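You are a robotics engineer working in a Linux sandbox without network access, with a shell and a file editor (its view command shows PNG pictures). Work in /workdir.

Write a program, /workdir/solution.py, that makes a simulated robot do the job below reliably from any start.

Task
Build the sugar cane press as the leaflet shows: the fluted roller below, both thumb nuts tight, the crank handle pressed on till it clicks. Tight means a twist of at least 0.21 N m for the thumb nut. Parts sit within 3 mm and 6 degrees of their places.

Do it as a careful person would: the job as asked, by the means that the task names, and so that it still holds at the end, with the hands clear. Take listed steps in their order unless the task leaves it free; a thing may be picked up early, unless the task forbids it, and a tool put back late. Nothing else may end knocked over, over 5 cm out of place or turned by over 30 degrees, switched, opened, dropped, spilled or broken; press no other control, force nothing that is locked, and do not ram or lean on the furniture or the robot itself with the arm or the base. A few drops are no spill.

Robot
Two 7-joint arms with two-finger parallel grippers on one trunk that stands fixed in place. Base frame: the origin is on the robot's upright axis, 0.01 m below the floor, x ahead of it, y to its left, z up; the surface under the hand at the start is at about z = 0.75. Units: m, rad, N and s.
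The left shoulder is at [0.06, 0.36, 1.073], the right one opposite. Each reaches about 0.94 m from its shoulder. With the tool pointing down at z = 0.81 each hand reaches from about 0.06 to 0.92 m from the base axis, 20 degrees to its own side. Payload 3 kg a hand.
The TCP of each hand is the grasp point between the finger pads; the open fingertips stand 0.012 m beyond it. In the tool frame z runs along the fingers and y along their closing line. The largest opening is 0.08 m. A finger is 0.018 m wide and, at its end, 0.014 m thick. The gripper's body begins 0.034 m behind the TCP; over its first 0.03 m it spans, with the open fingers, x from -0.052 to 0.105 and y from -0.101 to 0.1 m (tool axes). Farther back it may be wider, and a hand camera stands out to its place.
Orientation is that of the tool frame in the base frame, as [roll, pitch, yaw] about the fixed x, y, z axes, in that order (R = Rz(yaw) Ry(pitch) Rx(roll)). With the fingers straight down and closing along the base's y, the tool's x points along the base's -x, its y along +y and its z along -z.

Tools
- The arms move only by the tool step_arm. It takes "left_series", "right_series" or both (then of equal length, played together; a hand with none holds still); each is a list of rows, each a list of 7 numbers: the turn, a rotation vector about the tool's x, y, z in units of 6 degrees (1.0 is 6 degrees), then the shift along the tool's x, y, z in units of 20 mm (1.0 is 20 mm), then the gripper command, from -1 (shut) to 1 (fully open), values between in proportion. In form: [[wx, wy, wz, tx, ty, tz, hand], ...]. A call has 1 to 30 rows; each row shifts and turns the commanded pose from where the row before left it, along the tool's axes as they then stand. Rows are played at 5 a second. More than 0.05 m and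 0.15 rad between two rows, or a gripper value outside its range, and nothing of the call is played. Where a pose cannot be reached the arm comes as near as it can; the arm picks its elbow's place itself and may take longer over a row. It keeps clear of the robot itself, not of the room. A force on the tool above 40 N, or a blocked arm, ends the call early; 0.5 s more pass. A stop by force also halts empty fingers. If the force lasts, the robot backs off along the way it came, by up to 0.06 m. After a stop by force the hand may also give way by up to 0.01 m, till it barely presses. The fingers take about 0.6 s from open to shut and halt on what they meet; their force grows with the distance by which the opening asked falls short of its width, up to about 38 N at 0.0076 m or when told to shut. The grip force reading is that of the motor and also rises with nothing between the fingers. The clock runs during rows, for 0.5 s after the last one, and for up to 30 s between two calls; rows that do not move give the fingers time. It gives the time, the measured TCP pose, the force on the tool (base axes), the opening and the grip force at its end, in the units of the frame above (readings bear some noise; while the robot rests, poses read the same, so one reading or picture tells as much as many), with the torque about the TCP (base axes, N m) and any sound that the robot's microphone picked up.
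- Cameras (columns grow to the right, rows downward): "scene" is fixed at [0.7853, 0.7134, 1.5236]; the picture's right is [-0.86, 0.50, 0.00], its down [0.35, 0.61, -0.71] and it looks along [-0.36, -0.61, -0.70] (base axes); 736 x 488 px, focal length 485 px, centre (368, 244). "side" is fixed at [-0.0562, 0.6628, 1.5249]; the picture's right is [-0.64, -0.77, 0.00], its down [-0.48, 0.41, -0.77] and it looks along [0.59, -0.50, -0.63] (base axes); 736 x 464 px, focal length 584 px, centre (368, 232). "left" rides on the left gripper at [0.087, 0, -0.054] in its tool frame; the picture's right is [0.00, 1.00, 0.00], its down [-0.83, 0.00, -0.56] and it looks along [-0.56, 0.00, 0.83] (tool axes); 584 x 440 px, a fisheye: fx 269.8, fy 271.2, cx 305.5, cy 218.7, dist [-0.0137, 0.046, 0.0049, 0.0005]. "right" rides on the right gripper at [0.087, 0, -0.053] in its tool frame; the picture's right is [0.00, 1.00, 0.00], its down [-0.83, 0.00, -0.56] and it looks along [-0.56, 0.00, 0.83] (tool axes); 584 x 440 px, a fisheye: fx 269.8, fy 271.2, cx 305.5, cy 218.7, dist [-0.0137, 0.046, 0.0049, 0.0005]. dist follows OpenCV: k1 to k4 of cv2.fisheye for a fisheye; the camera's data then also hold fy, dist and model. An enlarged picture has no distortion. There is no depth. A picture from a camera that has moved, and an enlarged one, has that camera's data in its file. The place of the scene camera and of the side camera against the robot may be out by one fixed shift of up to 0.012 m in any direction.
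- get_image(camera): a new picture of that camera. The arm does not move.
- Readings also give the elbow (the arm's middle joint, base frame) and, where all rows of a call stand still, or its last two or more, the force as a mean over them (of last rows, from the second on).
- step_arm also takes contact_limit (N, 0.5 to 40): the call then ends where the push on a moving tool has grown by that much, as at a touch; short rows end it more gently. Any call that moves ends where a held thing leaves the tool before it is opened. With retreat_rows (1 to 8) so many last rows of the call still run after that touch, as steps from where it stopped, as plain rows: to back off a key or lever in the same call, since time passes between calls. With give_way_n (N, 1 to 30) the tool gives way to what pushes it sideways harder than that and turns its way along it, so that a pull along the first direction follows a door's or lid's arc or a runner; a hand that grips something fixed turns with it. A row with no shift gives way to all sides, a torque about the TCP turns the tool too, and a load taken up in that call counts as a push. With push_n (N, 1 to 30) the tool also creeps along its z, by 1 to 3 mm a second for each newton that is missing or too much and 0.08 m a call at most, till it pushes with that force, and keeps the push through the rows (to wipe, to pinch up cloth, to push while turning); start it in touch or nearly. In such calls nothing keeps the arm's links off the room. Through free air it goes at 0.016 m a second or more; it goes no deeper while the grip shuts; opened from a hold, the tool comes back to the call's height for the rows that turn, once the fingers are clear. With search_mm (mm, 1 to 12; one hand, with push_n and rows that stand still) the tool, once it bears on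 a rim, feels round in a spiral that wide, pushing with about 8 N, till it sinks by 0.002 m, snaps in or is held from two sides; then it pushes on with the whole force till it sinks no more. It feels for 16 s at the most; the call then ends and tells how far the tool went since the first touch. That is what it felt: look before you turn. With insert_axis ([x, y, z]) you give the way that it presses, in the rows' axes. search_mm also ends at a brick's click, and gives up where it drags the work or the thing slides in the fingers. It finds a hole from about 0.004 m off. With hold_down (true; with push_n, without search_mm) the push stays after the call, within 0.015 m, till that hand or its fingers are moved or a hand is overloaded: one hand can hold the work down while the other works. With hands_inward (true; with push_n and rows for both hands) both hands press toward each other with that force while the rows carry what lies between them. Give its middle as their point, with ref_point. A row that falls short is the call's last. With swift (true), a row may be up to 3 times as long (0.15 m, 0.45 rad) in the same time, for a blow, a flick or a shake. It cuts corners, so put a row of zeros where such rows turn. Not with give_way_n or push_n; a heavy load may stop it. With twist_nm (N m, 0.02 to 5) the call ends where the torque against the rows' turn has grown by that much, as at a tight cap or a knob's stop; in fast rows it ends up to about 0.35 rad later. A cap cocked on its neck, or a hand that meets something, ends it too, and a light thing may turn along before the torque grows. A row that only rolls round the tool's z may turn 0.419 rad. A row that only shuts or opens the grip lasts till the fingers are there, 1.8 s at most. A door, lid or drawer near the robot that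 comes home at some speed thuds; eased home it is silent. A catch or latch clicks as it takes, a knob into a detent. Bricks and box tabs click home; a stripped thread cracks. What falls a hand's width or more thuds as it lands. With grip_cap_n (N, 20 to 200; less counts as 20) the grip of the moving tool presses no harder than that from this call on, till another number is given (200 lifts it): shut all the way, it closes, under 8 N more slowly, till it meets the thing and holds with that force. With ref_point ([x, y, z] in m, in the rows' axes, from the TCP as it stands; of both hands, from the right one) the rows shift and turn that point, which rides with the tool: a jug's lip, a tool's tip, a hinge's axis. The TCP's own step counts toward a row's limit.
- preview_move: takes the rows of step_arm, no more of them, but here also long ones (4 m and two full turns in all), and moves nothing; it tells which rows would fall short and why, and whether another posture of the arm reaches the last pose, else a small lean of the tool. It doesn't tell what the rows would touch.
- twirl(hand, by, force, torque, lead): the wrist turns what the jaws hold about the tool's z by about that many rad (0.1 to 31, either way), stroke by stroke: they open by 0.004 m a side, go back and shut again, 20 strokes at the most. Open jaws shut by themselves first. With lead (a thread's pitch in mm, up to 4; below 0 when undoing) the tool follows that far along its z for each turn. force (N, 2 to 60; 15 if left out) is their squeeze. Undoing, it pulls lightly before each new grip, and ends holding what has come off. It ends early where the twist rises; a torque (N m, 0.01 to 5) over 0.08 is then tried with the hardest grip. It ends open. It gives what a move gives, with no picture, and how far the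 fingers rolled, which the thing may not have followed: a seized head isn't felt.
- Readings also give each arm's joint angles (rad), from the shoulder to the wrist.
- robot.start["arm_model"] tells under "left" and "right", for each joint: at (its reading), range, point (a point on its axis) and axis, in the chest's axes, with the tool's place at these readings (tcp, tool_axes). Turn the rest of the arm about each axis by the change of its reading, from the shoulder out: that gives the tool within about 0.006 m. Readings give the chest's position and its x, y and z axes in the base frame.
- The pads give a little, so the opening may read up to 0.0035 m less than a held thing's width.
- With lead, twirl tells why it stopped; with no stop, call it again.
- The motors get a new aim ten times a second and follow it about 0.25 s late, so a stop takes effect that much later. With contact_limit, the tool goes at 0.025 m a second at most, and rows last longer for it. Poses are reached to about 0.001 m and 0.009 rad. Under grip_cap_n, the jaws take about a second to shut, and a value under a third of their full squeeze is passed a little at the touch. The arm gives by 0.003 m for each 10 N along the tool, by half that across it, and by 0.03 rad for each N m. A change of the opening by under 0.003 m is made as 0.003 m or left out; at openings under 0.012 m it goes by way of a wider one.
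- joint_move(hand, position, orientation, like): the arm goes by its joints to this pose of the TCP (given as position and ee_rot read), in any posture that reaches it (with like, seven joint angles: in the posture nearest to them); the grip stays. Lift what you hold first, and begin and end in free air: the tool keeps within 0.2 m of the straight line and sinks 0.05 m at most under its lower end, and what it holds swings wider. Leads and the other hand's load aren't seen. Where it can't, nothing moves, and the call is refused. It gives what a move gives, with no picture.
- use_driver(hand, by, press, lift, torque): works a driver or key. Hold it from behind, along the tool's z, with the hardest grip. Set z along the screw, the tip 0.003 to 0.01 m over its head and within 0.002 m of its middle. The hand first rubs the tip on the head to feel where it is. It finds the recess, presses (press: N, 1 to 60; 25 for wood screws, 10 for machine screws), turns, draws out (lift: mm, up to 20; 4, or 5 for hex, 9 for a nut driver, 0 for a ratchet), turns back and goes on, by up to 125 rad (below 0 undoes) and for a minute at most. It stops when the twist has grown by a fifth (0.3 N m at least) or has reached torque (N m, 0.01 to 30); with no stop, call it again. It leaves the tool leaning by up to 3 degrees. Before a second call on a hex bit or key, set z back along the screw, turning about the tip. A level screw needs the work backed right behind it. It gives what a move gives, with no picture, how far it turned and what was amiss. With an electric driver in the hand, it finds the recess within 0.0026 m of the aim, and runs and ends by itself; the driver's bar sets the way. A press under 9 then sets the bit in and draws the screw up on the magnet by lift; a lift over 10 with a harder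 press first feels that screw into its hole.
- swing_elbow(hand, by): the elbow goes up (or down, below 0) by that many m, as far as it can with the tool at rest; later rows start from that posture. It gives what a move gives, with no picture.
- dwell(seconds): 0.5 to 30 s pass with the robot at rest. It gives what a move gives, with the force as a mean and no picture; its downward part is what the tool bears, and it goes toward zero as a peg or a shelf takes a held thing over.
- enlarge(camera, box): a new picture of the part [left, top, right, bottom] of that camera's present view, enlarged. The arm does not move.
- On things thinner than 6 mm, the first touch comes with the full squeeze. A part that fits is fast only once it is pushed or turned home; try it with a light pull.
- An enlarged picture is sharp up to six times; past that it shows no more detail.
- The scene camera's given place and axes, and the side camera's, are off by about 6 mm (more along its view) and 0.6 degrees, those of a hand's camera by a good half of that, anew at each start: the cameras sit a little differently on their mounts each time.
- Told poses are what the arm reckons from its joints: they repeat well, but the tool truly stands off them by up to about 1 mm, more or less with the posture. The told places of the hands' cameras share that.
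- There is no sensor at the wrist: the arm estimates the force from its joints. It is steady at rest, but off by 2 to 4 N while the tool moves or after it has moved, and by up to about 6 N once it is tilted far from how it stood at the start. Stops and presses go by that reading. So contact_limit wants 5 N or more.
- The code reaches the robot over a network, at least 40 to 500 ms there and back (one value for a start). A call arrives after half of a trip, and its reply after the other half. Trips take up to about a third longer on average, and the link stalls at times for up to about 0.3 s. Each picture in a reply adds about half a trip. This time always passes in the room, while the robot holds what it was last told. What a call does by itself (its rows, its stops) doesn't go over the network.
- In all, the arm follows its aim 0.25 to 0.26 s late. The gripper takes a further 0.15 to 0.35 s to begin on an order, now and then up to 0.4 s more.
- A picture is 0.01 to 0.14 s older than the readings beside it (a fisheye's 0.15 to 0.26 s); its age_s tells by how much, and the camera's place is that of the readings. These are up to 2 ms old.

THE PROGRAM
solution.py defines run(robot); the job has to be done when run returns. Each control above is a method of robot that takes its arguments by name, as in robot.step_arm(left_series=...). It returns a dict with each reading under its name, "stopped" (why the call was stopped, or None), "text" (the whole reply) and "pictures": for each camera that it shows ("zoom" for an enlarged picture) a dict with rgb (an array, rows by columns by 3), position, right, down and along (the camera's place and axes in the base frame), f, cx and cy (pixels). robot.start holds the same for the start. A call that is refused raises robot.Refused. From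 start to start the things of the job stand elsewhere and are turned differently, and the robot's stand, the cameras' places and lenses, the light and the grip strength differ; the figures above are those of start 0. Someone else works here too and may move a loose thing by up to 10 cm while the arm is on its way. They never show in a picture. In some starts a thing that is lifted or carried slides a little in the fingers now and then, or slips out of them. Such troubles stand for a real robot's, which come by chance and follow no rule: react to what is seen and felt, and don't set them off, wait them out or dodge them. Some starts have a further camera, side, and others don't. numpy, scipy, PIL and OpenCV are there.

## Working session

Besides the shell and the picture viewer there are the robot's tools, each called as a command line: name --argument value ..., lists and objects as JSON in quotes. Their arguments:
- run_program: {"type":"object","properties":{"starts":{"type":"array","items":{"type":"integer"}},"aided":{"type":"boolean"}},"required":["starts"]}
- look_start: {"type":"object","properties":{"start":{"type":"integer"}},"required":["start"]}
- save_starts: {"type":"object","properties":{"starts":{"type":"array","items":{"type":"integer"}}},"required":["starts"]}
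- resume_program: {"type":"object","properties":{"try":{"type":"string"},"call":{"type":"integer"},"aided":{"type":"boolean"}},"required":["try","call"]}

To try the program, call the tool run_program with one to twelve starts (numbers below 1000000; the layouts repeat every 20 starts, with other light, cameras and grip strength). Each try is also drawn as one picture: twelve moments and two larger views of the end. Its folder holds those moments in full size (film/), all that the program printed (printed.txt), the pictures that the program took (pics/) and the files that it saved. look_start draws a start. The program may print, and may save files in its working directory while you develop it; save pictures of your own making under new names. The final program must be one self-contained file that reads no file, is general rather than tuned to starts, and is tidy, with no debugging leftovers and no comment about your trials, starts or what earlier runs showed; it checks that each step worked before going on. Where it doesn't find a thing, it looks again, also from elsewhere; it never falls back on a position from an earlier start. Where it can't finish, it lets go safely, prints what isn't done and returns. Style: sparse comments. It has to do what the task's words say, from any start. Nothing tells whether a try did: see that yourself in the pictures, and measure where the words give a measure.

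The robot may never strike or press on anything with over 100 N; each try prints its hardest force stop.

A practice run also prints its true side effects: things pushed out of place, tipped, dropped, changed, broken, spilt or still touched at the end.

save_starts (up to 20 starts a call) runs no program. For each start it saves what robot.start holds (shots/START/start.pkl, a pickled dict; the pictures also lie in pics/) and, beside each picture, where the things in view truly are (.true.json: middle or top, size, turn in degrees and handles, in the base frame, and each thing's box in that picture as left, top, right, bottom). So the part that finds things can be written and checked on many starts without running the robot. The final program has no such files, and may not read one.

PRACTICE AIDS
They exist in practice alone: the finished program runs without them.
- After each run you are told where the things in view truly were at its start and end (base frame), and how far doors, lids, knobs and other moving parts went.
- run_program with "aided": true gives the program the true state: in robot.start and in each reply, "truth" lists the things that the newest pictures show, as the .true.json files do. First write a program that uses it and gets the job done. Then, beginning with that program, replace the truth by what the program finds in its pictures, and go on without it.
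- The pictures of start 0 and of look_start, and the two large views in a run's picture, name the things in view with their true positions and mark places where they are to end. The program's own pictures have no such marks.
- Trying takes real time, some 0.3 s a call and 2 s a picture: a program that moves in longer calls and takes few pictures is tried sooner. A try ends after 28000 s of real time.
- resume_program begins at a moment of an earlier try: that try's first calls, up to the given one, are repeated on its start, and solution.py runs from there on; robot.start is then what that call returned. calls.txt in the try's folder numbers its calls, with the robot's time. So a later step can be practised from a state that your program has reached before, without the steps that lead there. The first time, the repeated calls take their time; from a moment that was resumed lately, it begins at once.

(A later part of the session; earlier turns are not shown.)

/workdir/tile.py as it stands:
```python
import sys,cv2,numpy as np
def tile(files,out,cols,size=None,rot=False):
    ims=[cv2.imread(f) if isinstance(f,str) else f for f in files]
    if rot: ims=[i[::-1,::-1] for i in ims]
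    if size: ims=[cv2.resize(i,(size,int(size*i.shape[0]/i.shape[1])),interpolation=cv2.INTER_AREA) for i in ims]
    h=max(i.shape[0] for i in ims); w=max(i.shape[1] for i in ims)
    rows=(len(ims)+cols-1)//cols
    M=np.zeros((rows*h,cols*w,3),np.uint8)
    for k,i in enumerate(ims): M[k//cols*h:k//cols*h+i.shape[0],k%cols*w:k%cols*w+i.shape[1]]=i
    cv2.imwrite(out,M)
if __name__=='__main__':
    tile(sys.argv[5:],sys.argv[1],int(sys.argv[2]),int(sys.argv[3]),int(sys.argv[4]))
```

run_program --starts '[104,105,112,108]'

```text
start 104: the program ran to its end; ended at 1087 s after 500 calls; force stops 0; side effects: none; picture: runs/020_start104/film.png
truly, at the start (base frame, m): juice pan middle [0.37, 0.241, 0.762], turned 83.0 degrees; fluted roller middle [0.495, -0.385, 0.78], turned 172.0 degrees; smooth roller middle [0.579, -0.369, 0.78], turned 175.0 degrees; tall block middle [0.516, 0.17, 0.775], turned -94.0 degrees; short block middle [0.271, 0.001, 0.76], turned 56.0 degrees; tall block middle [0.386, -0.024, 0.775], turned -36.0 degrees; short block middle [0.338, -0.155, 0.76], turned -133.0 degrees; top bridge middle [0.457, 0.062, 0.761], turned 11.0 degrees; feed plate middle [0.501, 0.25, 0.804], turned -66.0 degrees; thumb nut middle [0.617, -0.258, 0.758], turned -167.0 degrees; thumb nut middle [0.387, -0.282, 0.758], turned 81.0 degrees; crank handle middle [0.398, -0.403, 0.76], turned -4.0 degrees; plate rest middle [0.501, 0.25, 0.76], turned -66.0 degrees; roller rest middle [0.537, -0.368, 0.755], turned -92.0 degrees; cane press leaflet middle [0.799, -0.215, 0.881], turned -86.0 degrees
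truly, at the end (base frame, m): juice pan middle [0.493, -0.131, 0.77], turned 91.0 degrees; fluted roller middle [0.492, -0.148, 0.828], turned 1.0 degrees; smooth roller middle [0.492, -0.131, 0.881], turned -180.0 degrees; tall block middle [0.492, -0.196, 0.855], turned -90.0 degrees; short block middle [0.492, -0.196, 0.893], turned 91.0 degrees; tall block middle [0.491, -0.066, 0.855], turned 90.0 degrees; short block middle [0.492, -0.066, 0.893], turned 90.0 degrees; top bridge middle [0.493, -0.132, 0.919], turned -89.0 degrees; feed plate middle [0.501, 0.25, 0.804], turned -66.0 degrees; thumb nut middle [0.511, -0.066, 0.924], turned -37.0 degrees; thumb nut middle [0.387, -0.282, 0.758], turned 81.0 degrees; crank handle middle [0.398, -0.403, 0.76], turned -4.0 degrees; palm knob middle [0.375, 0.558, 0.766], turned -89.0 degrees; barrel cap middle [0.364, 0.648, 0.761], turned -89.0 degrees
Trying again: the thumb nut isn't where it was seen.
Trying again: the thumb nut isn't where it was seen.
Trying again: the thumb nut isn't where it was seen.
Trying again: the thumb nut isn't where it was seen.
Trying again: the thumb nut isn't where it was seen.
Trying again: the thumb nut isn't where it was seen.
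Trying again: no thumb nut is in sight.
EXC the thumb nut couldn't be fitted

start 105: the program ran to its end; ended at 1199 s after 457 calls; force stops 0; side effects: none; picture: runs/020_start105/film.png
truly, at the start (base frame, m): juice pan middle [0.477, 0.406, 0.759], turned -147.0 degrees; fluted roller middle [0.452, -0.3, 0.776], turned 175.0 degrees; smooth roller middle [0.535, -0.281, 0.776], turned 178.0 degrees; tall block middle [0.377, 0.202, 0.771], turned -32.0 degrees; short block middle [0.617, 0.033, 0.756], turned 8.0 degrees; tall block middle [0.477, 0.099, 0.771], turned 156.0 degrees; short block middle [0.555, 0.206, 0.756], turned 135.0 degrees; top bridge middle [0.366, -0.064, 0.758], turned 89.0 degrees; feed plate middle [0.672, 0.336, 0.801], turned -53.0 degrees; thumb nut middle [0.35, -0.264, 0.755], turned 22.0 degrees; thumb nut middle [0.599, -0.37, 0.755], turned 119.0 degrees; crank handle middle [0.319, -0.394, 0.757], turned 1.0 degrees; cane press leaflet middle [0.753, -0.175, 0.877], turned -93.0 degrees
truly, at the end (base frame, m): juice pan middle [0.499, -0.049, 0.767], turned 87.0 degrees; fluted roller middle [0.498, -0.067, 0.824], turned 177.0 degrees; smooth roller middle [0.499, -0.05, 0.877], turned 177.0 degrees; tall block middle [0.502, 0.015, 0.851], turned 87.0 degrees; short block middle [0.495, -0.114, 0.889], turned 87.0 degrees; tall block middle [0.495, -0.115, 0.851], turned 87.0 degrees; short block middle [0.502, 0.015, 0.889], turned 85.0 degrees; top bridge middle [0.499, -0.05, 0.915], turned 87.0 degrees; feed plate middle [0.453, -0.047, 0.851], turned -93.0 degrees; thumb nut middle [0.475, -0.114, 0.92], turned 69.0 degrees; thumb nut middle [0.522, 0.014, 0.92], turned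 178.0 degrees; crank handle middle [0.49, -0.179, 0.799], turned 177.0 degrees
Trying again: no short block is in sight.
Trying again: the thumb nut isn't where it was seen.
Trying again: the thumb nut isn't where it was seen.
Trying again: the thumb nut isn't where it was seen.

start 112: the program ran to its end; ended at 1230 s after 439 calls; force stops 0; side effects: none; picture: runs/020_start112/film.png
truly, at the start (base frame, m): juice pan middle [0.353, 0.212, 0.751], turned 4.0 degrees; fluted roller middle [0.543, -0.399, 0.769], turned -155.0 degrees; smooth roller middle [0.606, -0.341, 0.769], turned -152.0 degrees; tall block middle [0.418, -0.235, 0.764], turned -48.0 degrees; short block middle [0.325, -0.116, 0.749], turned 171.0 degrees; tall block middle [0.327, 0.047, 0.764], turned -11.0 degrees; short block middle [0.566, 0.25, 0.749], turned 131.0 degrees; top bridge middle [0.52, 0.143, 0.75], turned -13.0 degrees; feed plate middle [0.442, 0.334, 0.793], turned -95.0 degrees; thumb nut middle [0.514, -0.226, 0.747], turned 97.0 degrees; thumb nut middle [0.341, -0.258, 0.747], turned 68.0 degrees; crank handle middle [0.35, -0.463, 0.749], turned 16.0 degrees; roller rest middle [0.57, -0.363, 0.744], turned -59.0 degrees; plate rest middle [0.442, 0.334, 0.749], turned -95.0 degrees; cane press leaflet middle [0.792, -0.096, 0.87], turned -90.0 degrees
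truly, at the end (base frame, m): juice pan middle [0.488, -0.091, 0.759], turned 93.0 degrees; fluted roller middle [0.489, -0.11, 0.817], turned -178.0 degrees; smooth roller middle [0.489, -0.092, 0.87], turned -178.0 degrees; tall block middle [0.486, -0.027, 0.844], turned 92.0 degrees; short block middle [0.492, -0.157, 0.882], turned -88.0 degrees; tall block middle [0.491, -0.156, 0.844], turned -88.0 degrees; short block middle [0.486, -0.027, 0.882], turned 92.0 degrees; top bridge middle [0.489, -0.092, 0.908], turned -88.0 degrees; feed plate middle [0.443, -0.093, 0.844], turned -88.0 degrees; thumb nut middle [0.471, -0.158, 0.913], turned 112.0 degrees; thumb nut middle [0.506, -0.026, 0.913], turned -50.0 degrees; crank handle middle [0.494, -0.221, 0.792], turned 3.0 degrees
Trying again: the right hand didn't arrive (stopped in row 8 (right hand): the held thing left the tool; the commanded pose is now the measured one).
Trying again: the thumb nut isn't where it was seen.

start 108: the program ran to its end; ended at 1747 s after 753 calls; force stops 0; side effects: none; picture: runs/020_start108/film.png
truly, at the start (base frame, m): juice pan middle [0.409, -0.016, 0.76], turned -31.0 degrees; fluted roller middle [0.595, -0.415, 0.778], turned -159.0 degrees; smooth roller middle [0.662, -0.361, 0.778], turned -156.0 degrees; tall block middle [0.438, 0.3, 0.773], turned 88.0 degrees; short block middle [0.76, 0.089, 0.758], turned 178.0 degrees; tall block middle [0.437, 0.168, 0.773], turned 175.0 degrees; short block middle [0.706, 0.27, 0.758], turned 48.0 degrees; top bridge middle [0.592, 0.119, 0.759], turned 18.0 degrees; feed plate middle [0.566, 0.272, 0.802], turned -91.0 degrees; thumb nut middle [0.598, -0.223, 0.756], turned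 -39.0 degrees; thumb nut middle [0.407, -0.451, 0.756], turned 5.0 degrees; crank handle middle [0.421, -0.338, 0.758], turned 31.0 degrees; plate rest middle [0.566, 0.272, 0.758], turned -91.0 degrees; roller rest middle [0.624, -0.38, 0.753], turned -63.0 degrees
truly, at the end (base frame, m): juice pan middle [0.59, -0.111, 0.768], turned -88.0 degrees; fluted roller middle [0.59, -0.129, 0.826], turned -178.0 degrees; smooth roller middle [0.589, -0.112, 0.879], turned 3.0 degrees; tall block middle [0.586, -0.047, 0.853], turned -87.0 degrees; short block middle [0.587, -0.047, 0.891], turned 91.0 degrees; tall block middle [0.592, -0.177, 0.853], turned 93.0 degrees; short block middle [0.592, -0.177, 0.891], turned -88.0 degrees; top bridge middle [0.59, -0.112, 0.917], turned -88.0 degrees; feed plate middle [0.566, 0.272, 0.802], turned -91.0 degrees; thumb nut middle [0.598, -0.223, 0.756], turned -39.0 degrees; thumb nut middle [0.607, -0.046, 0.922], turned -60.0 degrees; crank handle middle [0.421, -0.338, 0.758], turned 31.0 degrees; palm knob middle [0.451, 0.573, 0.764], turned -88.0 degrees
Trying again: the fluted roller isn't where it was seen.
Trying again: the short block isn't where it was seen.
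Trying again: the thumb nut isn't where it was seen.
Trying again: the thumb nut isn't where it was seen.
Trying again: the thumb nut isn't where it was seen.
Trying again: the thumb nut isn't where it was seen.
Trying again: the thumb nut isn't where it was seen.
Trying again: the thumb nut isn't where it was seen.
Trying again: no thumb nut is in sight.
Trying again: the thumb nut isn't where it was seen.
Trying again: the thumb nut can't be taken to its seat.
Trying again: the thumb nut can't be taken to its seat.
EXC the thumb nut couldn't be fitted
```

```bash
cd /workdir && for s in 104 108; do echo == $s; awk '/STEP 8/{p=1} p' runs/020_start$s/log.txt | cut -c1-210 | head -90; done
```

```text
== 104
 288 STEP 8 thumb nut 554.8 441
 288   plan right face None cost 0.61 width 0.027800000000000002 [ 616. -260.  765.    5.    5.    0.  -47.] [511. -66. 930.  -7.  -0.  -0.  91.]
 291   sighted 0.51 [ 0.21  1.05  0.05  0.   -0.   -1.99]
 293   sighted 0.58 [ 0.02 -0.17 -0.17  0.01  0.    2.15]
 297   gripped [-0.18 -0.15  0.42 -0.18  0.11  0.33] width 27.2 39.9
 298   carry 26 [30, 110, 125, 127, 128, 161, 199, 210, 210]
 301   in hand 0.71 [-0.29 -0.22  0.35 -0.03  0.23 -0.01]  0.69 [-3.03 -0.2   1.54  0.04 -4.06  0.01]
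 301   frame 0.79 [ 0.42 -0.04  0.52  0.01 -0.    0.02]
 304   in hand 0.69 [ 0.09  0.18 -0.14 -0.02  0.02 -0.01]  0.7 [-2.7   0.18  1.07  0.02 -4.28  0.01]
 304   frame 0.79 [ 0.42 -0.11  0.81 -0.    0.01  0.02]
 309   settled [-0.1  0.2 19.3  0.1  0.1 -0. ] [-0.4 -1.7 -1.9]
 310   lowered [-0.2  0.5  5.9 -0.   0.1 -0. ] [ 1.  -1.5 -0.8] wanted 0
 314   seated 0.15 [ 0.   1.5  0.  -0.   0.   0. ] high 0.66 [-0.2  0.   6.4 -0.1 -0.1  0. ]
 318   seated 0.15 [ 0.1  0.1  0.   0.   0.  -0. ] high 0.66 [ 0.   0.1  6.6 -0.   0.1  0. ]
 321   twirl 0.25 13.998 6 [ 0.18  0.23 19.82] [-0.92 -0.73 -0.81]
 322   twirl 0.25 13.998 6 [ 0.58  0.03 17.12] [-1.05  2.06 -0.64]
 323 STOP twirl the twist at the wrist rose to the torque asked for
 323   twirl 0.25 9.529 5 [-0.32 -0.27 15.92] [-0.05 -0.33 -0.13]
 325 STOP twirl the twist at the wrist rose to the torque asked for
 325   twirl 0.36 0.0 2 [ 0.58  0.33 14.72] [-1.32 -0.29  0.92]
 328   seated 0.72 [ 0.3  0.2  0.   0.  -0.  -0.1] high 0.5 [-0.1  0.2  1.6 -0.1  0.  -0. ]
 328 STEP 9 thumb nut 793.1 599
 328   plan right face None cost 0.76 width 0.027800000000000002 [ 386. -283.  765.   -6.   21.    0.   15.] [ 472. -197.  930.  -22.   -0.   -0.   91.]
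 331   sighted 0.39 [ 0.25  0.44  0.01  0.   -0.   -0.98]
 331 SETBACK the thumb nut isn't where it was seen
 338   found thumb nut 0 [ 385.7 -283.4  748.3   -0.     0.     0.7] 0.91 1
 338   found feed plate 0 [500.6 249.3 754.3  -0.    0.   23.9] 0.85 1
 338   found crank handle 0 [ 374.3 -368.   759.8    0.1    0.1   -3.8] 0.84 1
 338   found feed plate 1 [586.5 -44.9 750.8  -3.9  89.9   3.9] 0.74 0
 338   plan right face None cost 0.79 width 0.027800000000000002 [ 386. -283.  764.   -6.   21.    0.   16.] [ 472. -197.  930.  -22.   -0.   -0.   91.]
 341   sighted 0.41 [ 0.89  0.44  0.04 -0.   -0.   -1.96]
 341 SETBACK the thumb nut isn't where it was seen
 348   found feed plate 0 [500.6 249.3 754.3  -0.    0.   23.9] 0.85 1
 348   found crank handle 0 [ 374.7 -368.1  759.6    0.1    0.1   -3.8] 0.84 1
 348   found thumb nut 0 [ 386.  -283.3  748.2   -0.     0.     2.3] 0.83 1
 348   found feed plate 1 [588.  -46.6 750.8  -2.7  90.    2.7] 0.75 0
 348   plan right face None cost 0.81 width 0.027800000000000002 [ 386. -283.  764.   -7.   21.    0.   17.] [ 472. -197.  930.  -22.   -0.   -0.   91.]
 351   sighted 0.49 [ 0.08  0.29  0.3  -0.    0.    1.84]
 353   sighted 0.36 [ 0.49  0.27  0.15  0.   -0.   -0.79]
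 353 SETBACK the thumb nut isn't where it was seen
 360   found feed plate 0 [500.6 249.3 754.3  -0.    0.   23.9] 0.85 1
 360   found crank handle 0 [ 374.7 -367.9  759.7    0.1    0.1   -3.8] 0.84 1
 360   found feed plate 1 [586.7 -44.6 750.8  -3.8  89.9   3.8] 0.77 0
 360   found thumb nut 0 [ 386.  -283.2  748.3   -0.     0.     0.3] 0.75 1
 360   plan right face None cost 0.79 width 0.027800000000000002 [ 386. -283.  764.   -6.   21.    0.   15.] [ 472. -197.  930.  -22.   -0.   -0.   91.]
 363   sighted 0.39 [ 0.25  0.32  0.01  0.   -0.   -1.42]
 363 SETBACK the thumb nut isn't where it was seen
 370   found feed plate 0 [500.6 249.3 754.3  -0.    0.   23.9] 0.85 1
 370   found crank handle 0 [ 374.6 -368.   759.9    0.1    0.1   -3.7] 0.83 1
 370   found feed plate 1 [586.8 -43.8 750.8  -3.7  89.9   3.7] 0.77 0
 370   found thumb nut 0 [ 386.  -283.3  748.3    0.     0.    -0.7] 0.67 1
 370   plan right face None cost 0.79 width 0.027800000000000002 [ 386. -283.  764.   -5.   21.    0.   14.] [ 472. -197.  930.  -22.   -0.   -0.   91.]
 373   sighted 0.39 [ 0.17  0.44  0.07  0.   -0.   -1.1 ]
 373 SETBACK the thumb nut isn't where it was seen
 380   found feed plate 0 [500.6 249.3 754.3  -0.    0.   23.9] 0.85 1
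 380   found crank handle 0 [ 374.5 -368.   759.7    0.1    0.1   -3.7] 0.85 1
 380   found feed plate 1 [587.3 -48.5 750.8  -3.5  90.    3.5] 0.78 0
 380   found thumb nut 0 [ 385.9 -283.3  748.2   -0.     0.    -0.2] 0.59 1
 380   plan right face None cost 0.80 width 0.027800000000000002 [ 386. -283.  764.   -6.   21.    0.   15.] [ 472. -197.  930.  -22.   -0.   -0.   91.]
 383   sighted 0.4 [0.25 0.62 0.17 0.   0.   0.04]
 383 SETBACK the thumb nut isn't where it was seen
 390   found feed plate 0 [500.6 249.3 754.3  -0.    0.   23.9] 0.85 1
 390   found crank handle 0 [ 374.5 -368.2  759.9    0.1    0.1   -3.8] 0.84 1
 390   found feed plate 1 [586.8 -45.7 750.8  -4.2  89.9   4.2] 0.7 0
 390   found thumb nut 0 [ 385.8 -283.6  748.4   -0.     0.     1.3] 0.5 1
 415   found feed plate 0 [500.7 249.3 754.3  -0.    0.   23.9] 0.84 1
 415   found crank handle 0 [ 374.7 -367.7  761.1   -0.1   -0.    -3.5] 0.82 1
 415   found crank handle 1 [ 535.  -342.8  760.2  126.5 -128.    -0.1] 0.53 0
 415   found thumb nut 0 [ 386.3 -283.   748.4   -0.    -0.     4.6] 0.42 1
 441   found feed plate 0 [500.7 249.5 754.6   0.   -0.1  23.9] 0.85 1
 441   found crank handle 0 [ 374.2 -367.8  761.1    0.     0.    -3.8] 0.83 1
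 441   found crank handle 1 [235.1 418.  760.2 126.9 127.6   0. ] 0.56 0
 441   found crank handle 0 [ 490.5 -390.7  760.4   -0.    -0.    88.3] 0.52 0
 441   found thumb nut 0 [ 386.1 -282.4  748.3   -0.     0.     8.1] 0.37 1
 441 SETBACK no thumb nut is in sight
 448   found feed plate 0 [500.7 249.5 754.6   0.   -0.1  23.9] 0.85 1
 448   found crank handle 0 [ 374.6 -368.6  760.3   -0.     0.    -3.4] 0.83 1
 448   found crank handle 1 [ 582.1 -392.4  760.3  125.2  129.3   -0. ] 0.55 0
 448   found feed plate 1 [ 762.4 -343.4  750.8  -72.3   67.3   72.3] 0.52 0
 448   found thumb nut 0 [ 386.  -283.4  748.4   -0.     0.     1.3] 0.5 1
 473   found feed plate 0 [500.7 249.3 754.5  -0.    0.1  24. ] 0.85 1
 473   found crank handle 0 [ 374.6 -367.9  761.2   -0.    -0.    -3.5] 0.82 1
 473   found crank handle 1 [ 535.3 -342.7  760.2  126.1 -128.4   -0.1] 0.53 0
 473   found thumb nut 0 [ 386.1 -283.1  748.5   -0.     0.    -7.2] 0.44 1
 474   straighten left [-0.91 -0.68  0.32  2.29  0.19  1.51 -0.67] [-0.    0.24  1.37]
 475           -> [-0.46 -0.64 -0.    2.29 -0.    1.48 -0.46] [-0.05  0.31  1.38]
 500   found feed plate 0 [500.9 249.3 754.    0.   -0.1  23.9] 0.85 1
 500   found crank handle 0 [ 373.8 -368.   760.9    0.     0.    -3.5] 0.85 1
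 500   found crank handle 1 [234.9 418.5 760.2 127.  127.5   0. ] 0.56 0
 500   found thumb nut 1 [ 368.3  654.1  768.5 -179.2  -16.6    0. ] 0.52 1
== 108
 293 STEP 8 thumb nut 619.5 461
 293   plan right face None cost 0.84 width 0.027800000000000002 [ 407. -452.  764.  -11.   19.    0.   29.] [607. -47. 930. -22.  -1.  -0.  93.]
 296   sighted 0.47 [-0.16  0.46  0.17 -0.   -0.    3.28]
 296 SETBACK the thumb nut isn't where it was seen
 303   found feed plate 0 [566.9 270.5 754.3  -0.    0.   -0.7] 0.88 1
 303   found thumb nut 0 [ 406.8 -451.8  748.2    0.     0.     0.9] 0.86 2
 303   found crank handle 0 [ 379.3 -322.8  760.2   -0.     0.    32.5] 0.67 1
 303   found thumb nut 0 [ 597.4 -223.6  748.6   -0.     0.    12.7] 0.55 1
 328   found feed plate 0 [567.3 270.8 754.3  -0.   -0.1  -0.7] 0.79 1
 328   found thumb nut 0 [ 408.1 -452.   748.6   -0.     0.    -1.7] 0.72 2
 328   found crank handle 0 [ 382.  -321.5  759.5    0.     0.    31.9] 0.7 1
 328   found thumb nut 0 [ 597.3 -223.7  748.5   -0.    -0.   -12.3] 0.53 1
 328   found thumb nut 2 [999.8  60.5 762.5  89.9  -3.4  -3.4] 0.5 0
 354   found thumb nut 0 [ 406.4 -451.8  748.6    0.    -0.     2.7] 0.79 2
 354   found feed plate 0 [567.1 271.6 755.3  -0.1  -0.1  -1.8] 0.76 1
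 354   found crank handle 0 [ 380.6 -321.6  759.9    0.     0.1   31.5] 0.73 1
 354   found thumb nut 0 [ 597.7 -222.5  748.2    0.     0.   -11.1] 0.73 1
 354   plan right face None cost 0.79 width 0.027800000000000002 [ 406. -452.  765.   -1.   22.    0.    3.] [607. -47. 930. -22.  -1.  -0.  93.]
 358   sighted 0.4 [ 0.57  0.55 -0.08 -0.    0.    1.03]
 358 SETBACK the thumb nut isn't where it was seen
 365   found thumb nut 0 [ 406.7 -451.6  748.2    0.     0.     0.3] 0.79 2
 365   found feed plate 0 [567.1 271.6 755.3  -0.1  -0.1  -1.8] 0.76 1
 365   found crank handle 0 [ 380.  -321.7  759.7    0.     0.1   31.9] 0.72 1
 365   found thumb nut 0 [ 597.7 -222.5  748.2    0.     0.   -11.1] 0.55 1
 390   found feed plate 0 [567.2 270.8 754.6  -0.   -0.   -0.7] 0.76 1
 390   found thumb nut 0 [ 406.7 -452.2  748.6   -0.     0.     1.4] 0.75 2
 390   found crank handle 0 [ 381.8 -321.4  759.4    0.     0.    31.9] 0.7 1
 390   found thumb nut 0 [ 598.2 -222.9  748.3   -0.    -0.     0.1] 0.57 1
 390   found thumb nut 2 [1000.1   60.7  762.6   89.9   -3.5   -3.5] 0.51 0
 390   plan right face None cost 0.80 width 0.027800000000000002 [ 407. -452.  765.   -6.   21.    0.   16.] [607. -47. 930. -22.  -1.  -0.  93.]
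 394   sighted 0.46 [-0.05  0.89  0.08 -0.01  0.    1.75]
 394 SETBACK the thumb nut isn't where it was seen
 401   found feed plate 0 [567.2 270.8 754.6  -0.   -0.   -0.7] 0.76 1
 401   found crank handle 0 [ 380.4 -321.4  759.6    0.     0.1   31.6] 0.72 1
 401   found thumb nut 0 [ 406.9 -451.7  748.2    0.     0.     0.8] 0.7 2
 401   found thumb nut 0 [ 597.  -222.3  748.2   -0.     0.    -5.8] 0.65 1
 401   plan right face None cost 0.83 width 0.027800000000000002 [ 407. -452.  764.   11.   19.    0.  151.] [607. -47. 930.  22.   1.   0.  93.]
 404   sighted 0.66 [ 0.32 -0.02 -0.45 -0.02 -0.01  0.14]
 406   sighted 0.76 [-0.16  0.18 -0.27 -0.01 -0.02  1.62]
 410   gripped [-0.19  0.17 -0.88 -0.14  0.12 -0.01] width 27.2 35.7
 411   carry 62 [29, 29, 52, 52, 44, 29, 29, 44, 44, 29, 29, 29, 29, 29, 29, 29, 153, 165, 184, 205, 209]
 416   in hand 0.76 [ 0.29 -0.04 -0.51 -0.06  1.13  0.1 ]  0.57 [-3.42  0.37  4.47 -0.05  9.58  0.09]
 416   frame 0.93 [ 0.52 -0.35  0.65  0.   -0.01 -0.01]
 420   in hand 0.76 [ 0.23 -0.08 -0.26 -0.02  0.19  0.04]  0.58 [-4.07  0.28  4.96 -0.07  7.72  0.14]
 420   frame 0.89 [ 0.47 -0.39  0.61 -0.   -0.01  0.03]
 420   settled [-0.2 -0.1 19.4 -0.4  0.3  0.1] [-4.1 -0.9  0.4]
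 421   lowered [ 0.1 -0.3  6.3 -0.5  0.3  0.1] [-2.9  0.7  1. ] wanted 2
 425   seated 0.19 [ 0.3  2.   0.  -0.   0.  -0. ] high 0.78 [ 0.4 -0.1  6.4 -0.   0.1 -0. ]
 429   seated 0.17 [-0.2 -0.1  0.   0.  -0.  -0. ] high 0.71 [ 0.1 -0.1  6.5  0.1  0.  -0. ]
 432   twirl 0.25 13.998 6 [ 0.22  0.45 20.2 ] [-2.46  0.79 -1.88]
 433   twirl 0.25 13.998 6 [ 0.32  0.45 18.9 ] [-2.66  1.86  0.17]
 434 STOP twirl the twist at the wrist rose to the torque asked for
 434   twirl 0.25 9.774 6 [ 0.12 -0.15 18.  ] [-2.32  0.47 -0.32]
 436 STOP twirl the twist at the wrist rose to the torque asked for
 436   twirl 0.36 0.017 2 [ 0.22  0.15 14.1 ] [-2.16  2.3  -0.35]
 439   seated 0.7 [ 0.3 -0.   0.  -0.  -0.   0.1] high 0.7 [-0.1  0.   0.5 -0.  -0.   0. ]
 439 STEP 9 thumb nut 1088.3 779
 439   plan right face 0 cost 3.45 width 0.027800000000000002 [ 597. -226.  764.   45.   -5.    0.  -96.] [411. 242. 765. -30. -33.  -0. 138.]
 440 PREVIEW right hand would fall short: row 11, 12 (row 11: the arm would meet the other arm; short by 0.013 m and 0.105 rad; another posture of the arm reaches the last pose)
 441   plan right face 0 cost 3.45 width 0.027800000000000002 [ 597. -226.  764.   45.   -5.    0.  -96.] [416. 236. 765.  43.  14.   0. -72.]
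 444   sighted 0.44 [ 0.9  -1.28  0.06  0.   -0.   -3.05]
 444 SETBACK the thumb nut isn't where it was seen
 451   found feed plate 0 [567.2 270.8 754.6  -0.   -0.   -0.7] 0.76 1
 451   found crank handle 0 [ 382.4 -321.3  760.6   -0.    -0.    31.9] 0.75 1
 476   found feed plate 0 [567.3 270.8 754.4   0.   -0.   -0.7] 0.78 1
 476   found crank handle 0 [ 381.9 -321.4  759.9   -0.     0.    31.9] 0.71 1
 476   found thumb nut 0 [ 597.8 -223.4  748.3   -0.     0.   -12. ] 0.45 1
 477   straighten left [-0.97 -0.69  0.36  2.28  0.23  1.52 -0.7 ] [0.01 0.23 1.37]
 478           -> [-0.45 -0.63 -0.02  2.29 -0.01  1.49 -0.46] [-0.05  0.31  1.38]
 503   found feed plate 0 [567.3 271.9 755.5  -0.1  -0.1  -1.7] 0.77 1
 503   found crank handle 0 [ 380.7 -321.5  759.9    0.     0.1   31.4] 0.75 1
 503   found thumb nut 0 [ 597.6 -222.8  748.4    0.     0.     3.7] 0.72 1
 503   found thumb nut 1 [ 442.6  668.8  768.8 -178.9  -19.7   -0. ] 0.52 0
 503   plan right face 0 cost 3.39 width 0.027800000000000002 [ 598. -223.  765.   45.    3.    0.  -86.] [414. 239. 766. -30. -33.  -0. 138.]
 507   sighted 0.33 [ 0.24 -0.68 -0.16 -0.   -0.01  2.01]
 507 SETBACK the thumb nut isn't where it was seen
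 514   found feed plate 0 [567.3 271.9 755.5  -0.1  -0.1  -1.7] 0.77 1
 514   found crank handle 0 [ 382.3 -321.6  760.6   -0.    -0.    31.9] 0.76 1
 539   found feed plate 0 [567.3 270.8 754.6  -0.   -0.1  -0.7] 0.78 1
 539   found crank handle 0 [ 381.8 -321.4  760.1   -0.     0.    31.9] 0.7 1
 539   found thumb nut 0 [ 597.4 -223.5  748.4   -0.     0.     2.8] 0.38 1
 565   found feed plate 0 [568.3 271.5 754.8   0.   -0.2  -0.2] 0.78 1
 565   found crank handle 0 [ 380.8 -321.4  760.1    0.     0.1   31.5] 0.72 1
 565   found thumb nut 0 [ 597.7 -222.5  748.4    0.     0.     3. ] 0.57 1
 565   found thumb nut 0 [440.4 665.  748.6   0.   -0.   -5.6] 0.5 0
 565   plan right face 0 cost 3.41 width 0.027800000000000002 [ 598. -223.  765.   45.    2.    0.  -87.] [414. 239. 766. -30. -33.  -0. 138.]
 569   sighted 0.38 [ 0.44 -1.17 -0.21  0.   -0.    2.78]
 569 SETBACK the thumb nut isn't where it was seen
 576   found feed plate 0 [568.3 271.5 754.8   0.   -0.2  -0.2] 0.78 1
 576   found crank handle 0 [ 382.3 -321.9  760.6   -0.    -0.    32. ] 0.75 1
```

```bash
cd /workdir && ls runs/020_start104/*.jpg | tail -30 | tr '\n' ' '; python3 tile.py /tmp/a.png 3 520 0 runs/020_start104/s0291_pick.jpg runs/020_start104/s0293_pick.jpg runs/020_start104/s0331_pick.jpg runs/020_start104/s0353_pick.jpg runs/020_start108/s0444_pick.jpg runs/020_start108/s0358_pick.jpg
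```

```text
runs/020_start104/s0241_pick.jpg runs/020_start104/s0243_pick.jpg runs/020_start104/s0251_line.jpg runs/020_start104/s0252_line.jpg runs/020_start104/s0254_line.jpg runs/020_start104/s0255_line.jpg runs/020_start104/s0262_seat.jpg runs/020_start104/s0267_pick.jpg runs/020_start104/s0269_pick.jpg runs/020_start104/s0277_line.jpg runs/020_start104/s0278_line.jpg runs/020_start104/s0281_line.jpg runs/020_start104/s0282_line.jpg runs/020_start104/s0288_seat.jpg runs/020_start104/s0291_pick.jpg runs/020_start104/s0293_pick.jpg runs/020_start104/s0300_line.jpg runs/020_start104/s0301_line.jpg runs/020_start104/s0303_line.jpg runs/020_start104/s0304_line.jpg runs/020_start104/s0314_seat.jpg runs/020_start104/s0318_seat.jpg runs/020_start104/s0328_seat.jpg runs/020_start104/s0331_pick.jpg runs/020_start104/s0341_pick.jpg runs/020_start104/s0351_pick.jpg runs/020_start104/s0353_pick.jpg runs/020_start104/s0363_pick.jpg runs/020_start104/s0373_pick.jpg runs/020_start104/s0383_pick.jpg 
```

View /tmp/a.png

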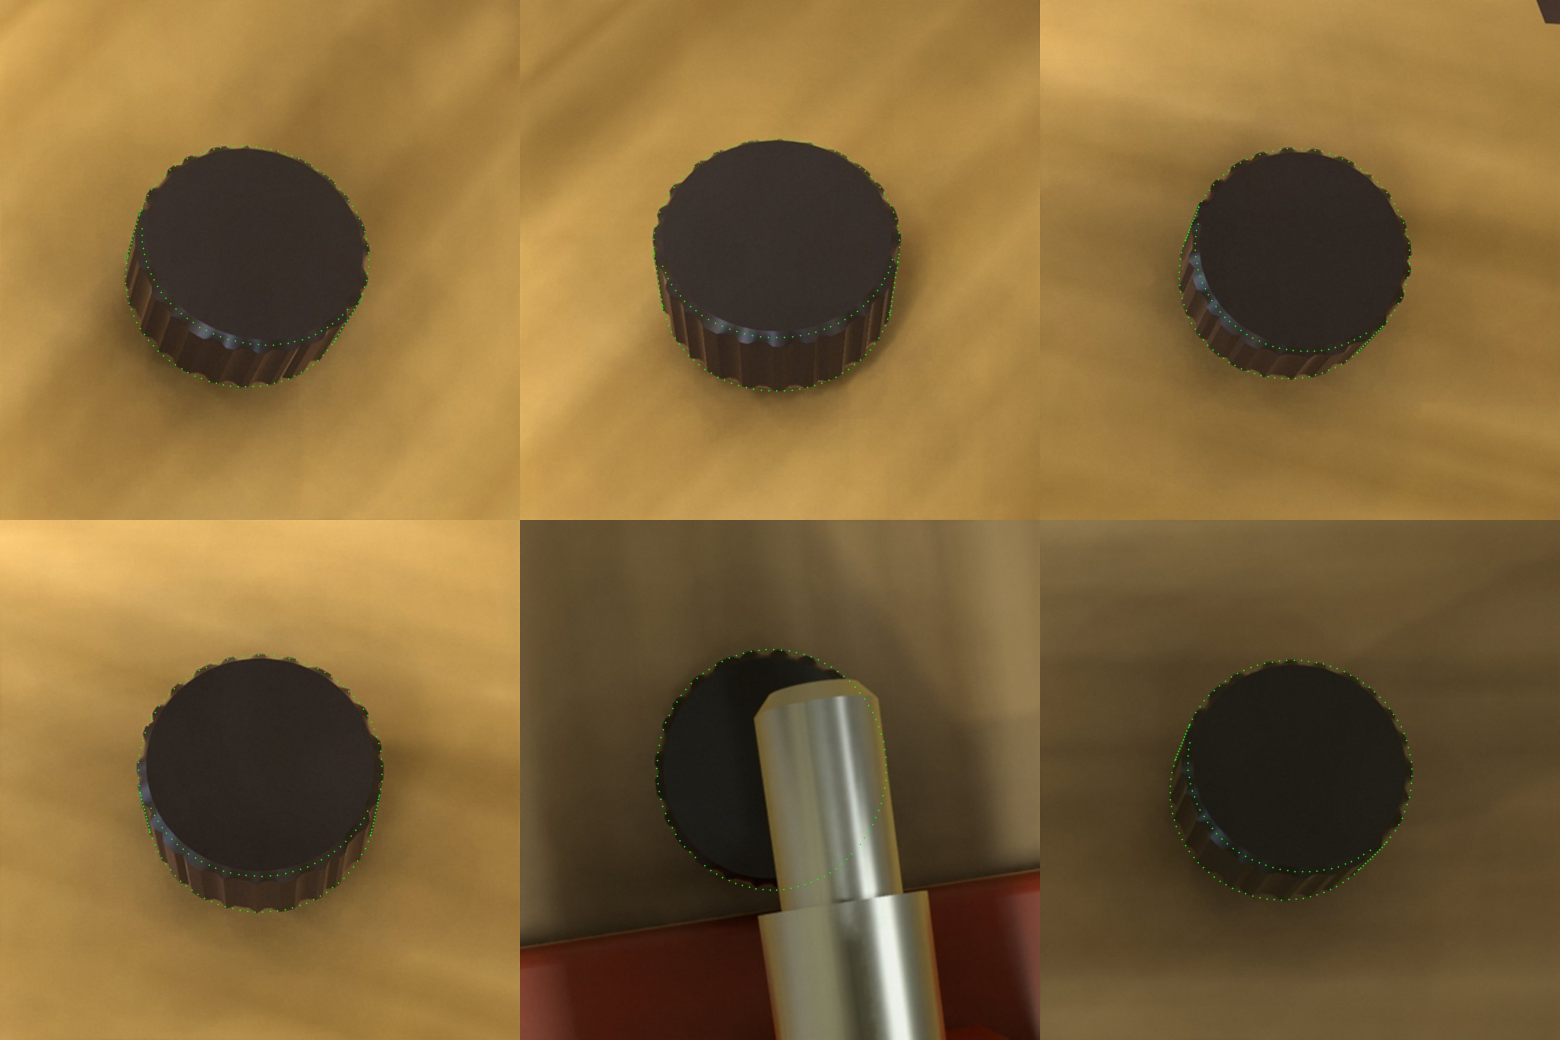

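```bash
cd /workdir && cat off.py offv.py tr.py tile.py; ls runs/020_start104/pics | head -8; ls runs/020_start104/pics | wc -l; head -c 900 runs/020_start104/calls.txt; for s in 104 105 108 112; do echo == $s; grep -E "STEP|SLID|SETBACK|ELBOW|straighten|SOUND|PREVIEW|REFUSED|drawn|hung|DONE|left the tool" runs/020_start$s/log.txt | grep -v "thumb nut isn" | cut -c1-170; done
```

```text
import pickle,sys,time,glob,os,re
import numpy as np
np.set_printoptions(precision=2,suppress=True,linewidth=200)
from core import *
def load(d):
    P,T=pickle.load(open(d+'/data.pkl','rb'))
    mounts={}
    txt=open(d+'/log.txt').read()
    for m in re.finditer(r'calibrated (\w+) \[(.*?)\] \[(.*?)\] \[(.*?)\]',txt,re.S):
        f=lambda s:np.array(s.split(),float)
        mounts[m[1]]=f(m[4])/1000; F=pose(f(m[2])/1000,spin(f(m[3])*DEG))
    V=[View(p['pic'],mounts[p['hand']],hand_screen(p['T'],p['width'])) for p in P]
    for v,p in zip(V,P): v.tag=p['tag']; v.rgb=p['pic']['rgb']
    return F,V,T
DIRS=sorted(glob.glob('runs/008_*')+glob.glob('runs/009_*'))
def overlay(view,things,scale=1):
    im=cv2.resize(np.ascontiguousarray(view.rgb[...,::-1]),None,fx=scale,fy=scale,interpolation=cv2.INTER_CUBIC)
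    for t in things:
        o=Outline(t.model,t.T,view,(),5000)
        if len(o.points):
            for u,v in o.placed(t.T)[1]: cv2.circle(im,(int(round((u+.5)*scale-.5)),int(round((v+.5)*scale-.5))),0,(0,255,0),-1)
    return im
import pickle,sys,time,glob,os,re,json,types
from core import *
import core
from tile import tile
class Run:
    def __init__(s,name,step=0):
        s.d='runs/'+name
        s.job=restore(types.SimpleNamespace(start={}),pickle.load(open(s.d+'/state%02d.pkl'%step,'rb')))
        calls=[int(l.split()[0]) for l in open(s.d+'/calls.txt') if 'enlarge' in l]
        files=sorted(glob.glob(s.d+'/pics/*_zoom.png'),key=lambda f:int(os.path.basename(f).split('_')[0]))
        s.files=dict(zip(calls[::-1],files[::-1]))
    def view(s,call,hand,width):
        f=s.files[call]; p=json.load(open(f[:-3]+'json')); p['rgb']=cv2.imread(f)[...,::-1]
        arm=s.job.arms[hand=='left']
        v=View(p,arm.mount); v.tool=v.told@inv(arm.camera); v.screen=hand_screen(v.tool,width); v.rgb=p['rgb']; v.arm=arm
        return v
def overlay(view,things,scale=1.5,screens=()):
    im=cv2.resize(np.ascontiguousarray(view.rgb[...,::-1]),None,fx=scale,fy=scale,interpolation=cv2.INTER_CUBIC)
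    for t in things:
        o=Outline(t.model,t.T,view,screens,5000)
        if len(o.points):
            for u,v in o.placed(t.T)[1]: cv2.circle(im,(int(round((u+.5)*scale-.5)),int(round((v+.5)*scale-.5))),1,(0,255,0),-1)
    return im[::-1,::-1]
import pickle,json
def truth(s):
    d=pickle.load(open(f'shots/{s}/start.pkl','rb'))
    T={}
    for c in d['pictures']:
        for t in json.load(open(f'shots/{s}/pics/000_{c}.true.json'))['things']:
            T[(t['name'],tuple(t['centre']))]=t
    return d,[T[k] for k in sorted(T)]
import sys,cv2,numpy as np
def tile(files,out,cols,size=None,rot=False):
    ims=[cv2.imread(f) if isinstance(f,str) else f for f in files]
    if rot: ims=[i[::-1,::-1] for i in ims]
    if size: ims=[cv2.resize(i,(size,int(size*i.shape[0]/i.shape[1])),interpolation=cv2.INTER_AREA) for i in ims]
    h=max(i.shape[0] for i in ims); w=max(i.shape[1] for i in ims)
    rows=(len(ims)+cols-1)//cols
    M=np.zeros((rows*h,cols*w,3),np.uint8)
    for k,i in enumerate(ims): M[k//cols*h:k//cols*h+i.shape[0],k%cols*w:k%cols*w+i.shape[1]]=i
    cv2.imwrite(out,M)
if __name__=='__main__':
    tile(sys.argv[5:],sys.argv[1],int(sys.argv[2]),int(sys.argv[3]),int(sys.argv[4]))
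000_left.json
000_left.png
000_right.json
000_right.png
000_scene.json
000_scene.png
000_side.json
000_side.png
290
1 3.7 s step_arm
2 5.5 s joint_move
3 5.7 s preview_move
4 8.6 s step_arm
5 8.8 s enlarge
6 10.2 s preview_move
7 12.6 s step_arm
8 12.8 s enlarge
9 13.2 s preview_move
10 17.1 s step_arm
11 17.4 s enlarge
12 17.8 s preview_move
13 21.5 s step_arm
14 21.8 s enlarge
15 22.2 s preview_move
16 25.9 s step_arm
17 26.1 s enlarge
18 26.9 s preview_move
19 30.9 s step_arm
20 31.1 s enlarge
21 31.5 s preview_move
22 34.6 s step_arm
23 34.9 s enlarge
24 35.3 s preview_move
25 38.6 s step_arm
26 38.9 s enlarge
27 39.2 s preview_move
28 42.4 s step_arm
29 42.6 s enlarge
30 45.3 s step_arm
31 47.1 s joint_move
32 47.4 s preview_move
33 52.7 s step_arm
34 53.0 s enlarge
35 53.4 s preview_move
36 57.3 s step_arm
37 57.5 s enlarge
38 57.9 s preview_move
39 61.7 s step_arm
40 61.9 s enlarge
41 62.3 s preview_move
42 66.0 s step_arm
43 66.3 s enlarge
44 67.1 s preview_move
45 71.0 s step_arm
46 71.3 s en== 104
   1   straighten left [ 0.05 -0.69 -0.36  2.28 -0.23  1.52 -0.22] [-0.08  0.4   1.37]
  30   straighten right [ 0.21 -0.76 -0.37  2.32 -0.25  1.55 -0.06] [-0.09 -0.42  1.35]
  55 STEP 0 juice pan 82.2 65
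  56   straighten left [-1.19 -0.75  0.5   2.27  0.33  1.55 -0.82] [0.04 0.19 1.35]
  80 STEP 1 fluted roller 143.2 111
 104 STEP 2 tall block 185.6 142
 105   straighten right [-0.81 -0.74  0.32  2.33  0.22  1.53 -0.57] [-0.03 -0.23  1.36]
 149 STEP 3 tall block 288.3 234
 187 STEP 4 smooth roller 371.1 304
 212 STEP 5 short block 413.2 341
 238 STEP 6 short block 465.2 377
 262 STEP 7 top bridge 503.7 406
 263   straighten left [ 0.33 -0.77 -0.54  2.27 -0.36  1.57 -0.08] [-0.09  0.45  1.35]
 288 STEP 8 thumb nut 554.8 441
 328 STEP 9 thumb nut 793.1 599
 441 SETBACK no thumb nut is in sight
 474   straighten left [-0.91 -0.68  0.32  2.29  0.19  1.51 -0.67] [-0.    0.24  1.37]
== 105
  29   straighten right [ 0.56 -0.85 -0.42  2.36 -0.31  1.58  0.26] [-0.08 -0.49  1.34]
  54 STEP 0 juice pan 81.5 64
  80 STEP 1 fluted roller 142.7 110
 105 STEP 2 tall block 189.2 147
 106   straighten left [-0.96 -0.69  0.35  2.29  0.23  1.51 -0.7 ] [0.   0.23 1.37]
 133 STEP 3 tall block 251.0 195
 158 STEP 4 smooth roller 298.5 236
 159 ELBOW right [-0.048, -0.5601, 1.308]
 159   straighten right [ 0.87 -0.97 -0.58  2.33 -0.47  1.69  0.47] [-0.05 -0.56  1.31]
 176   in hand 0.62 [ 0.26  0.69 -1.11  0.   -0.51 -0.14] SLID 0.79 [ 0.26  0.71 -1.16 -0.   -0.03 -0.04]
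 183 STEP 5 short block 348.7 272
 207 STEP 6 short block 395.1 305
 207 SETBACK no short block is in sight
 254 STEP 7 top bridge 491.4 388
 276 STEP 8 thumb nut 529.2 416
 315 STEP 9 thumb nut 764.0 569
 391 STEP 10 feed plate 1059.3 785
 417 STEP 11 crank handle 1112.3 843
 441 SOUND heard snap
 442   drawn back [-0.2  1.5  0.6 -0.3 -0.1 -0.2] [-0.03 -3.99  0.94]
 443   drawn back [-0.1  1.4  0.7 -0.1  0.  -0.1] [-1.1  -0.38  3.37]
 444   drawn back [ 0.   0.3  0.5  0.1  0.  -0.1] [-0.99  2.6   3.77]
 456   hung 0.66 [ 0.21 -0.55  0.18  0.25  3.31 -0.04]
 457 DONE 1199.1 906
== 108
  29   straighten right [ 0.38 -0.81 -0.44  2.33 -0.32  1.57  0.06] [-0.09 -0.46  1.34]
  54 STEP 0 juice pan 91.2 70
  81 STEP 1 fluted roller 155.1 115
  87 SETBACK the fluted roller isn't where it was seen
 120 STEP 2 tall block 246.7 181
 121   straighten right [ 0.27 -0.78 -0.37  2.34 -0.26  1.55  0.  ] [-0.1  -0.43  1.35]
 147 STEP 3 tall block 305.7 228
 171 STEP 4 smooth roller 362.1 274
 193 STEP 5 short block 407.6 311
 205 SETBACK the short block isn't where it was seen
 236 STEP 6 short block 498.8 378
 262 STEP 7 top bridge 549.3 417
 263 ELBOW left [-0.0621, 0.5701, 1.2911]
 264   straighten left [-2.43  1.    2.42  2.25 -0.59  1.73  0.17] [-0.08  0.55  1.3 ]
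 293 STEP 8 thumb nut 619.5 461
 439 STEP 9 thumb nut 1088.3 779
 440 PREVIEW right hand would fall short: row 11, 12 (row 11: the arm would meet the other arm; short by 0.013 m and 0.105 rad; another posture of the arm reaches the las
 477   straighten left [-0.97 -0.69  0.36  2.28  0.23  1.52 -0.7 ] [0.01 0.23 1.37]
 602   straighten left [-0.96 -0.68  0.35  2.28  0.22  1.52 -0.7 ] [0.   0.23 1.37]
 628 SETBACK no thumb nut is in sight
 648   straighten right [-0.76 -0.76  0.32  2.34  0.22  1.54 -0.53] [-0.04 -0.23  1.36]
 689 PREVIEW right hand would fall short: row 11 (row 11: the arm would meet the other arm; short by 0.004 m and 0.035 rad; another posture of the arm reaches the last po
 726   straighten left [-0.95 -0.68  0.35  2.28  0.21  1.52 -0.69] [0.   0.23 1.37]
 740   straighten right [-0.7  -0.75  0.29  2.33  0.19  1.53 -0.49] [-0.05 -0.24  1.36]
 753 SETBACK the thumb nut can't be taken to its seat
 753 SETBACK the thumb nut can't be taken to its seat
== 112
   1   straighten left [ 0.01 -0.68 -0.34  2.28 -0.21  1.52 -0.24] [-0.08  0.39  1.37]
  30   straighten right [ 0.41 -0.83 -0.43  2.37 -0.3   1.55  0.12] [-0.09 -0.46  1.34]
  55 STEP 0 juice pan 89.8 70
  56   straighten left [-1.22 -0.77  0.53  2.3   0.36  1.54 -0.84] [0.04 0.19 1.35]
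  82 STEP 1 fluted roller 156.4 117
  84 ELBOW right [0.203, -0.587, 1.2601]
 106 STEP 2 tall block 204.2 153
 107   straighten right [-2.23  1.08  2.48  2.33 -0.58  1.74  0.45] [-0.05 -0.59  1.28]
 132 STEP 3 tall block 265.3 202
 133 ELBOW left [-0.0821, 0.5532, 1.2949]
 134   straighten left [-2.44  0.99  2.42  2.28 -0.59  1.7   0.16] [-0.08  0.55  1.3 ]
 161 STEP 4 smooth roller 329.3 254
 174   in hand 0.33 [ 0.56 -0.19  1.48  0.02  0.63  0.54] SLID 0.5 [ 0.16  0.26  5.35 -0.01  1.69  0.74]
 186 STEP 5 short block 376.9 291
 199   in hand 0.42 [-0.59  0.48  0.08  0.11 -0.1   0.13] SLID 0.84 [-0.84  0.46  3.61  0.02 -1.01  0.27]
 213 STEP 6 short block 426.7 329
 238 STEP 7 top bridge 477.2 368
 250 STOP step_arm stopped in row 8 (right hand): the held thing left the tool; the commanded pose is now the measured one
 250 SETBACK the right hand didn't arrive (stopped in row 8 (right hand): the held thing left the tool; the commanded pose is now the measured one)
 252   straighten right [ 0.33 -0.81 -0.36  2.37 -0.26  1.54  0.08] [-0.1  -0.44  1.35]
 260   straighten left [ 0.05 -0.69 -0.37  2.31 -0.24  1.49 -0.22] [-0.08  0.4   1.36]
 279   in hand 0.83 [-0.46  0.18  0.64 -0.01  0.07 -0.03] SLID 0.93 [ 0.49  0.16  0.6  -0.03 -0.03  0.02]
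 284 STEP 8 thumb nut 579.2 434
 323 STEP 9 thumb nut 822.5 600
 371 STEP 10 feed plate 1088.8 800
 372 PREVIEW right hand would fall short: row 6 (row 6: the arm is stretched; short by 0.031 m and 0.0 rad; another posture of the arm reaches the last pose)
 401 STEP 11 crank handle 1146.7 852
 422 SOUND heard snap
 423   drawn back [ 0.5  1.3  0.3 -0.3  0.  -0.2] [-0.47 -5.45  2.59]
 424   drawn back [-0.2  0.9  0.8  0.3  0.2 -0.2] [0.9  0.03 2.2 ]
 425   drawn back [-0.3  0.7  0.8  0.3  0.2 -0.2] [0.28 0.8  2.47]
 426   drawn back [ 0.1 -0.4  0.9  0.4  0.2 -0.1] [-0.28  0.22  3.9 ]
 437   hung 0.92 [ 0.12  0.21  0.45 -0.01 -0.97 -0.05]
 438   straighten right [ 0.34 -0.81 -0.38  2.37 -0.27  1.54  0.07] [-0.09 -0.45  1.35]
 439 DONE 1229.8 913
```

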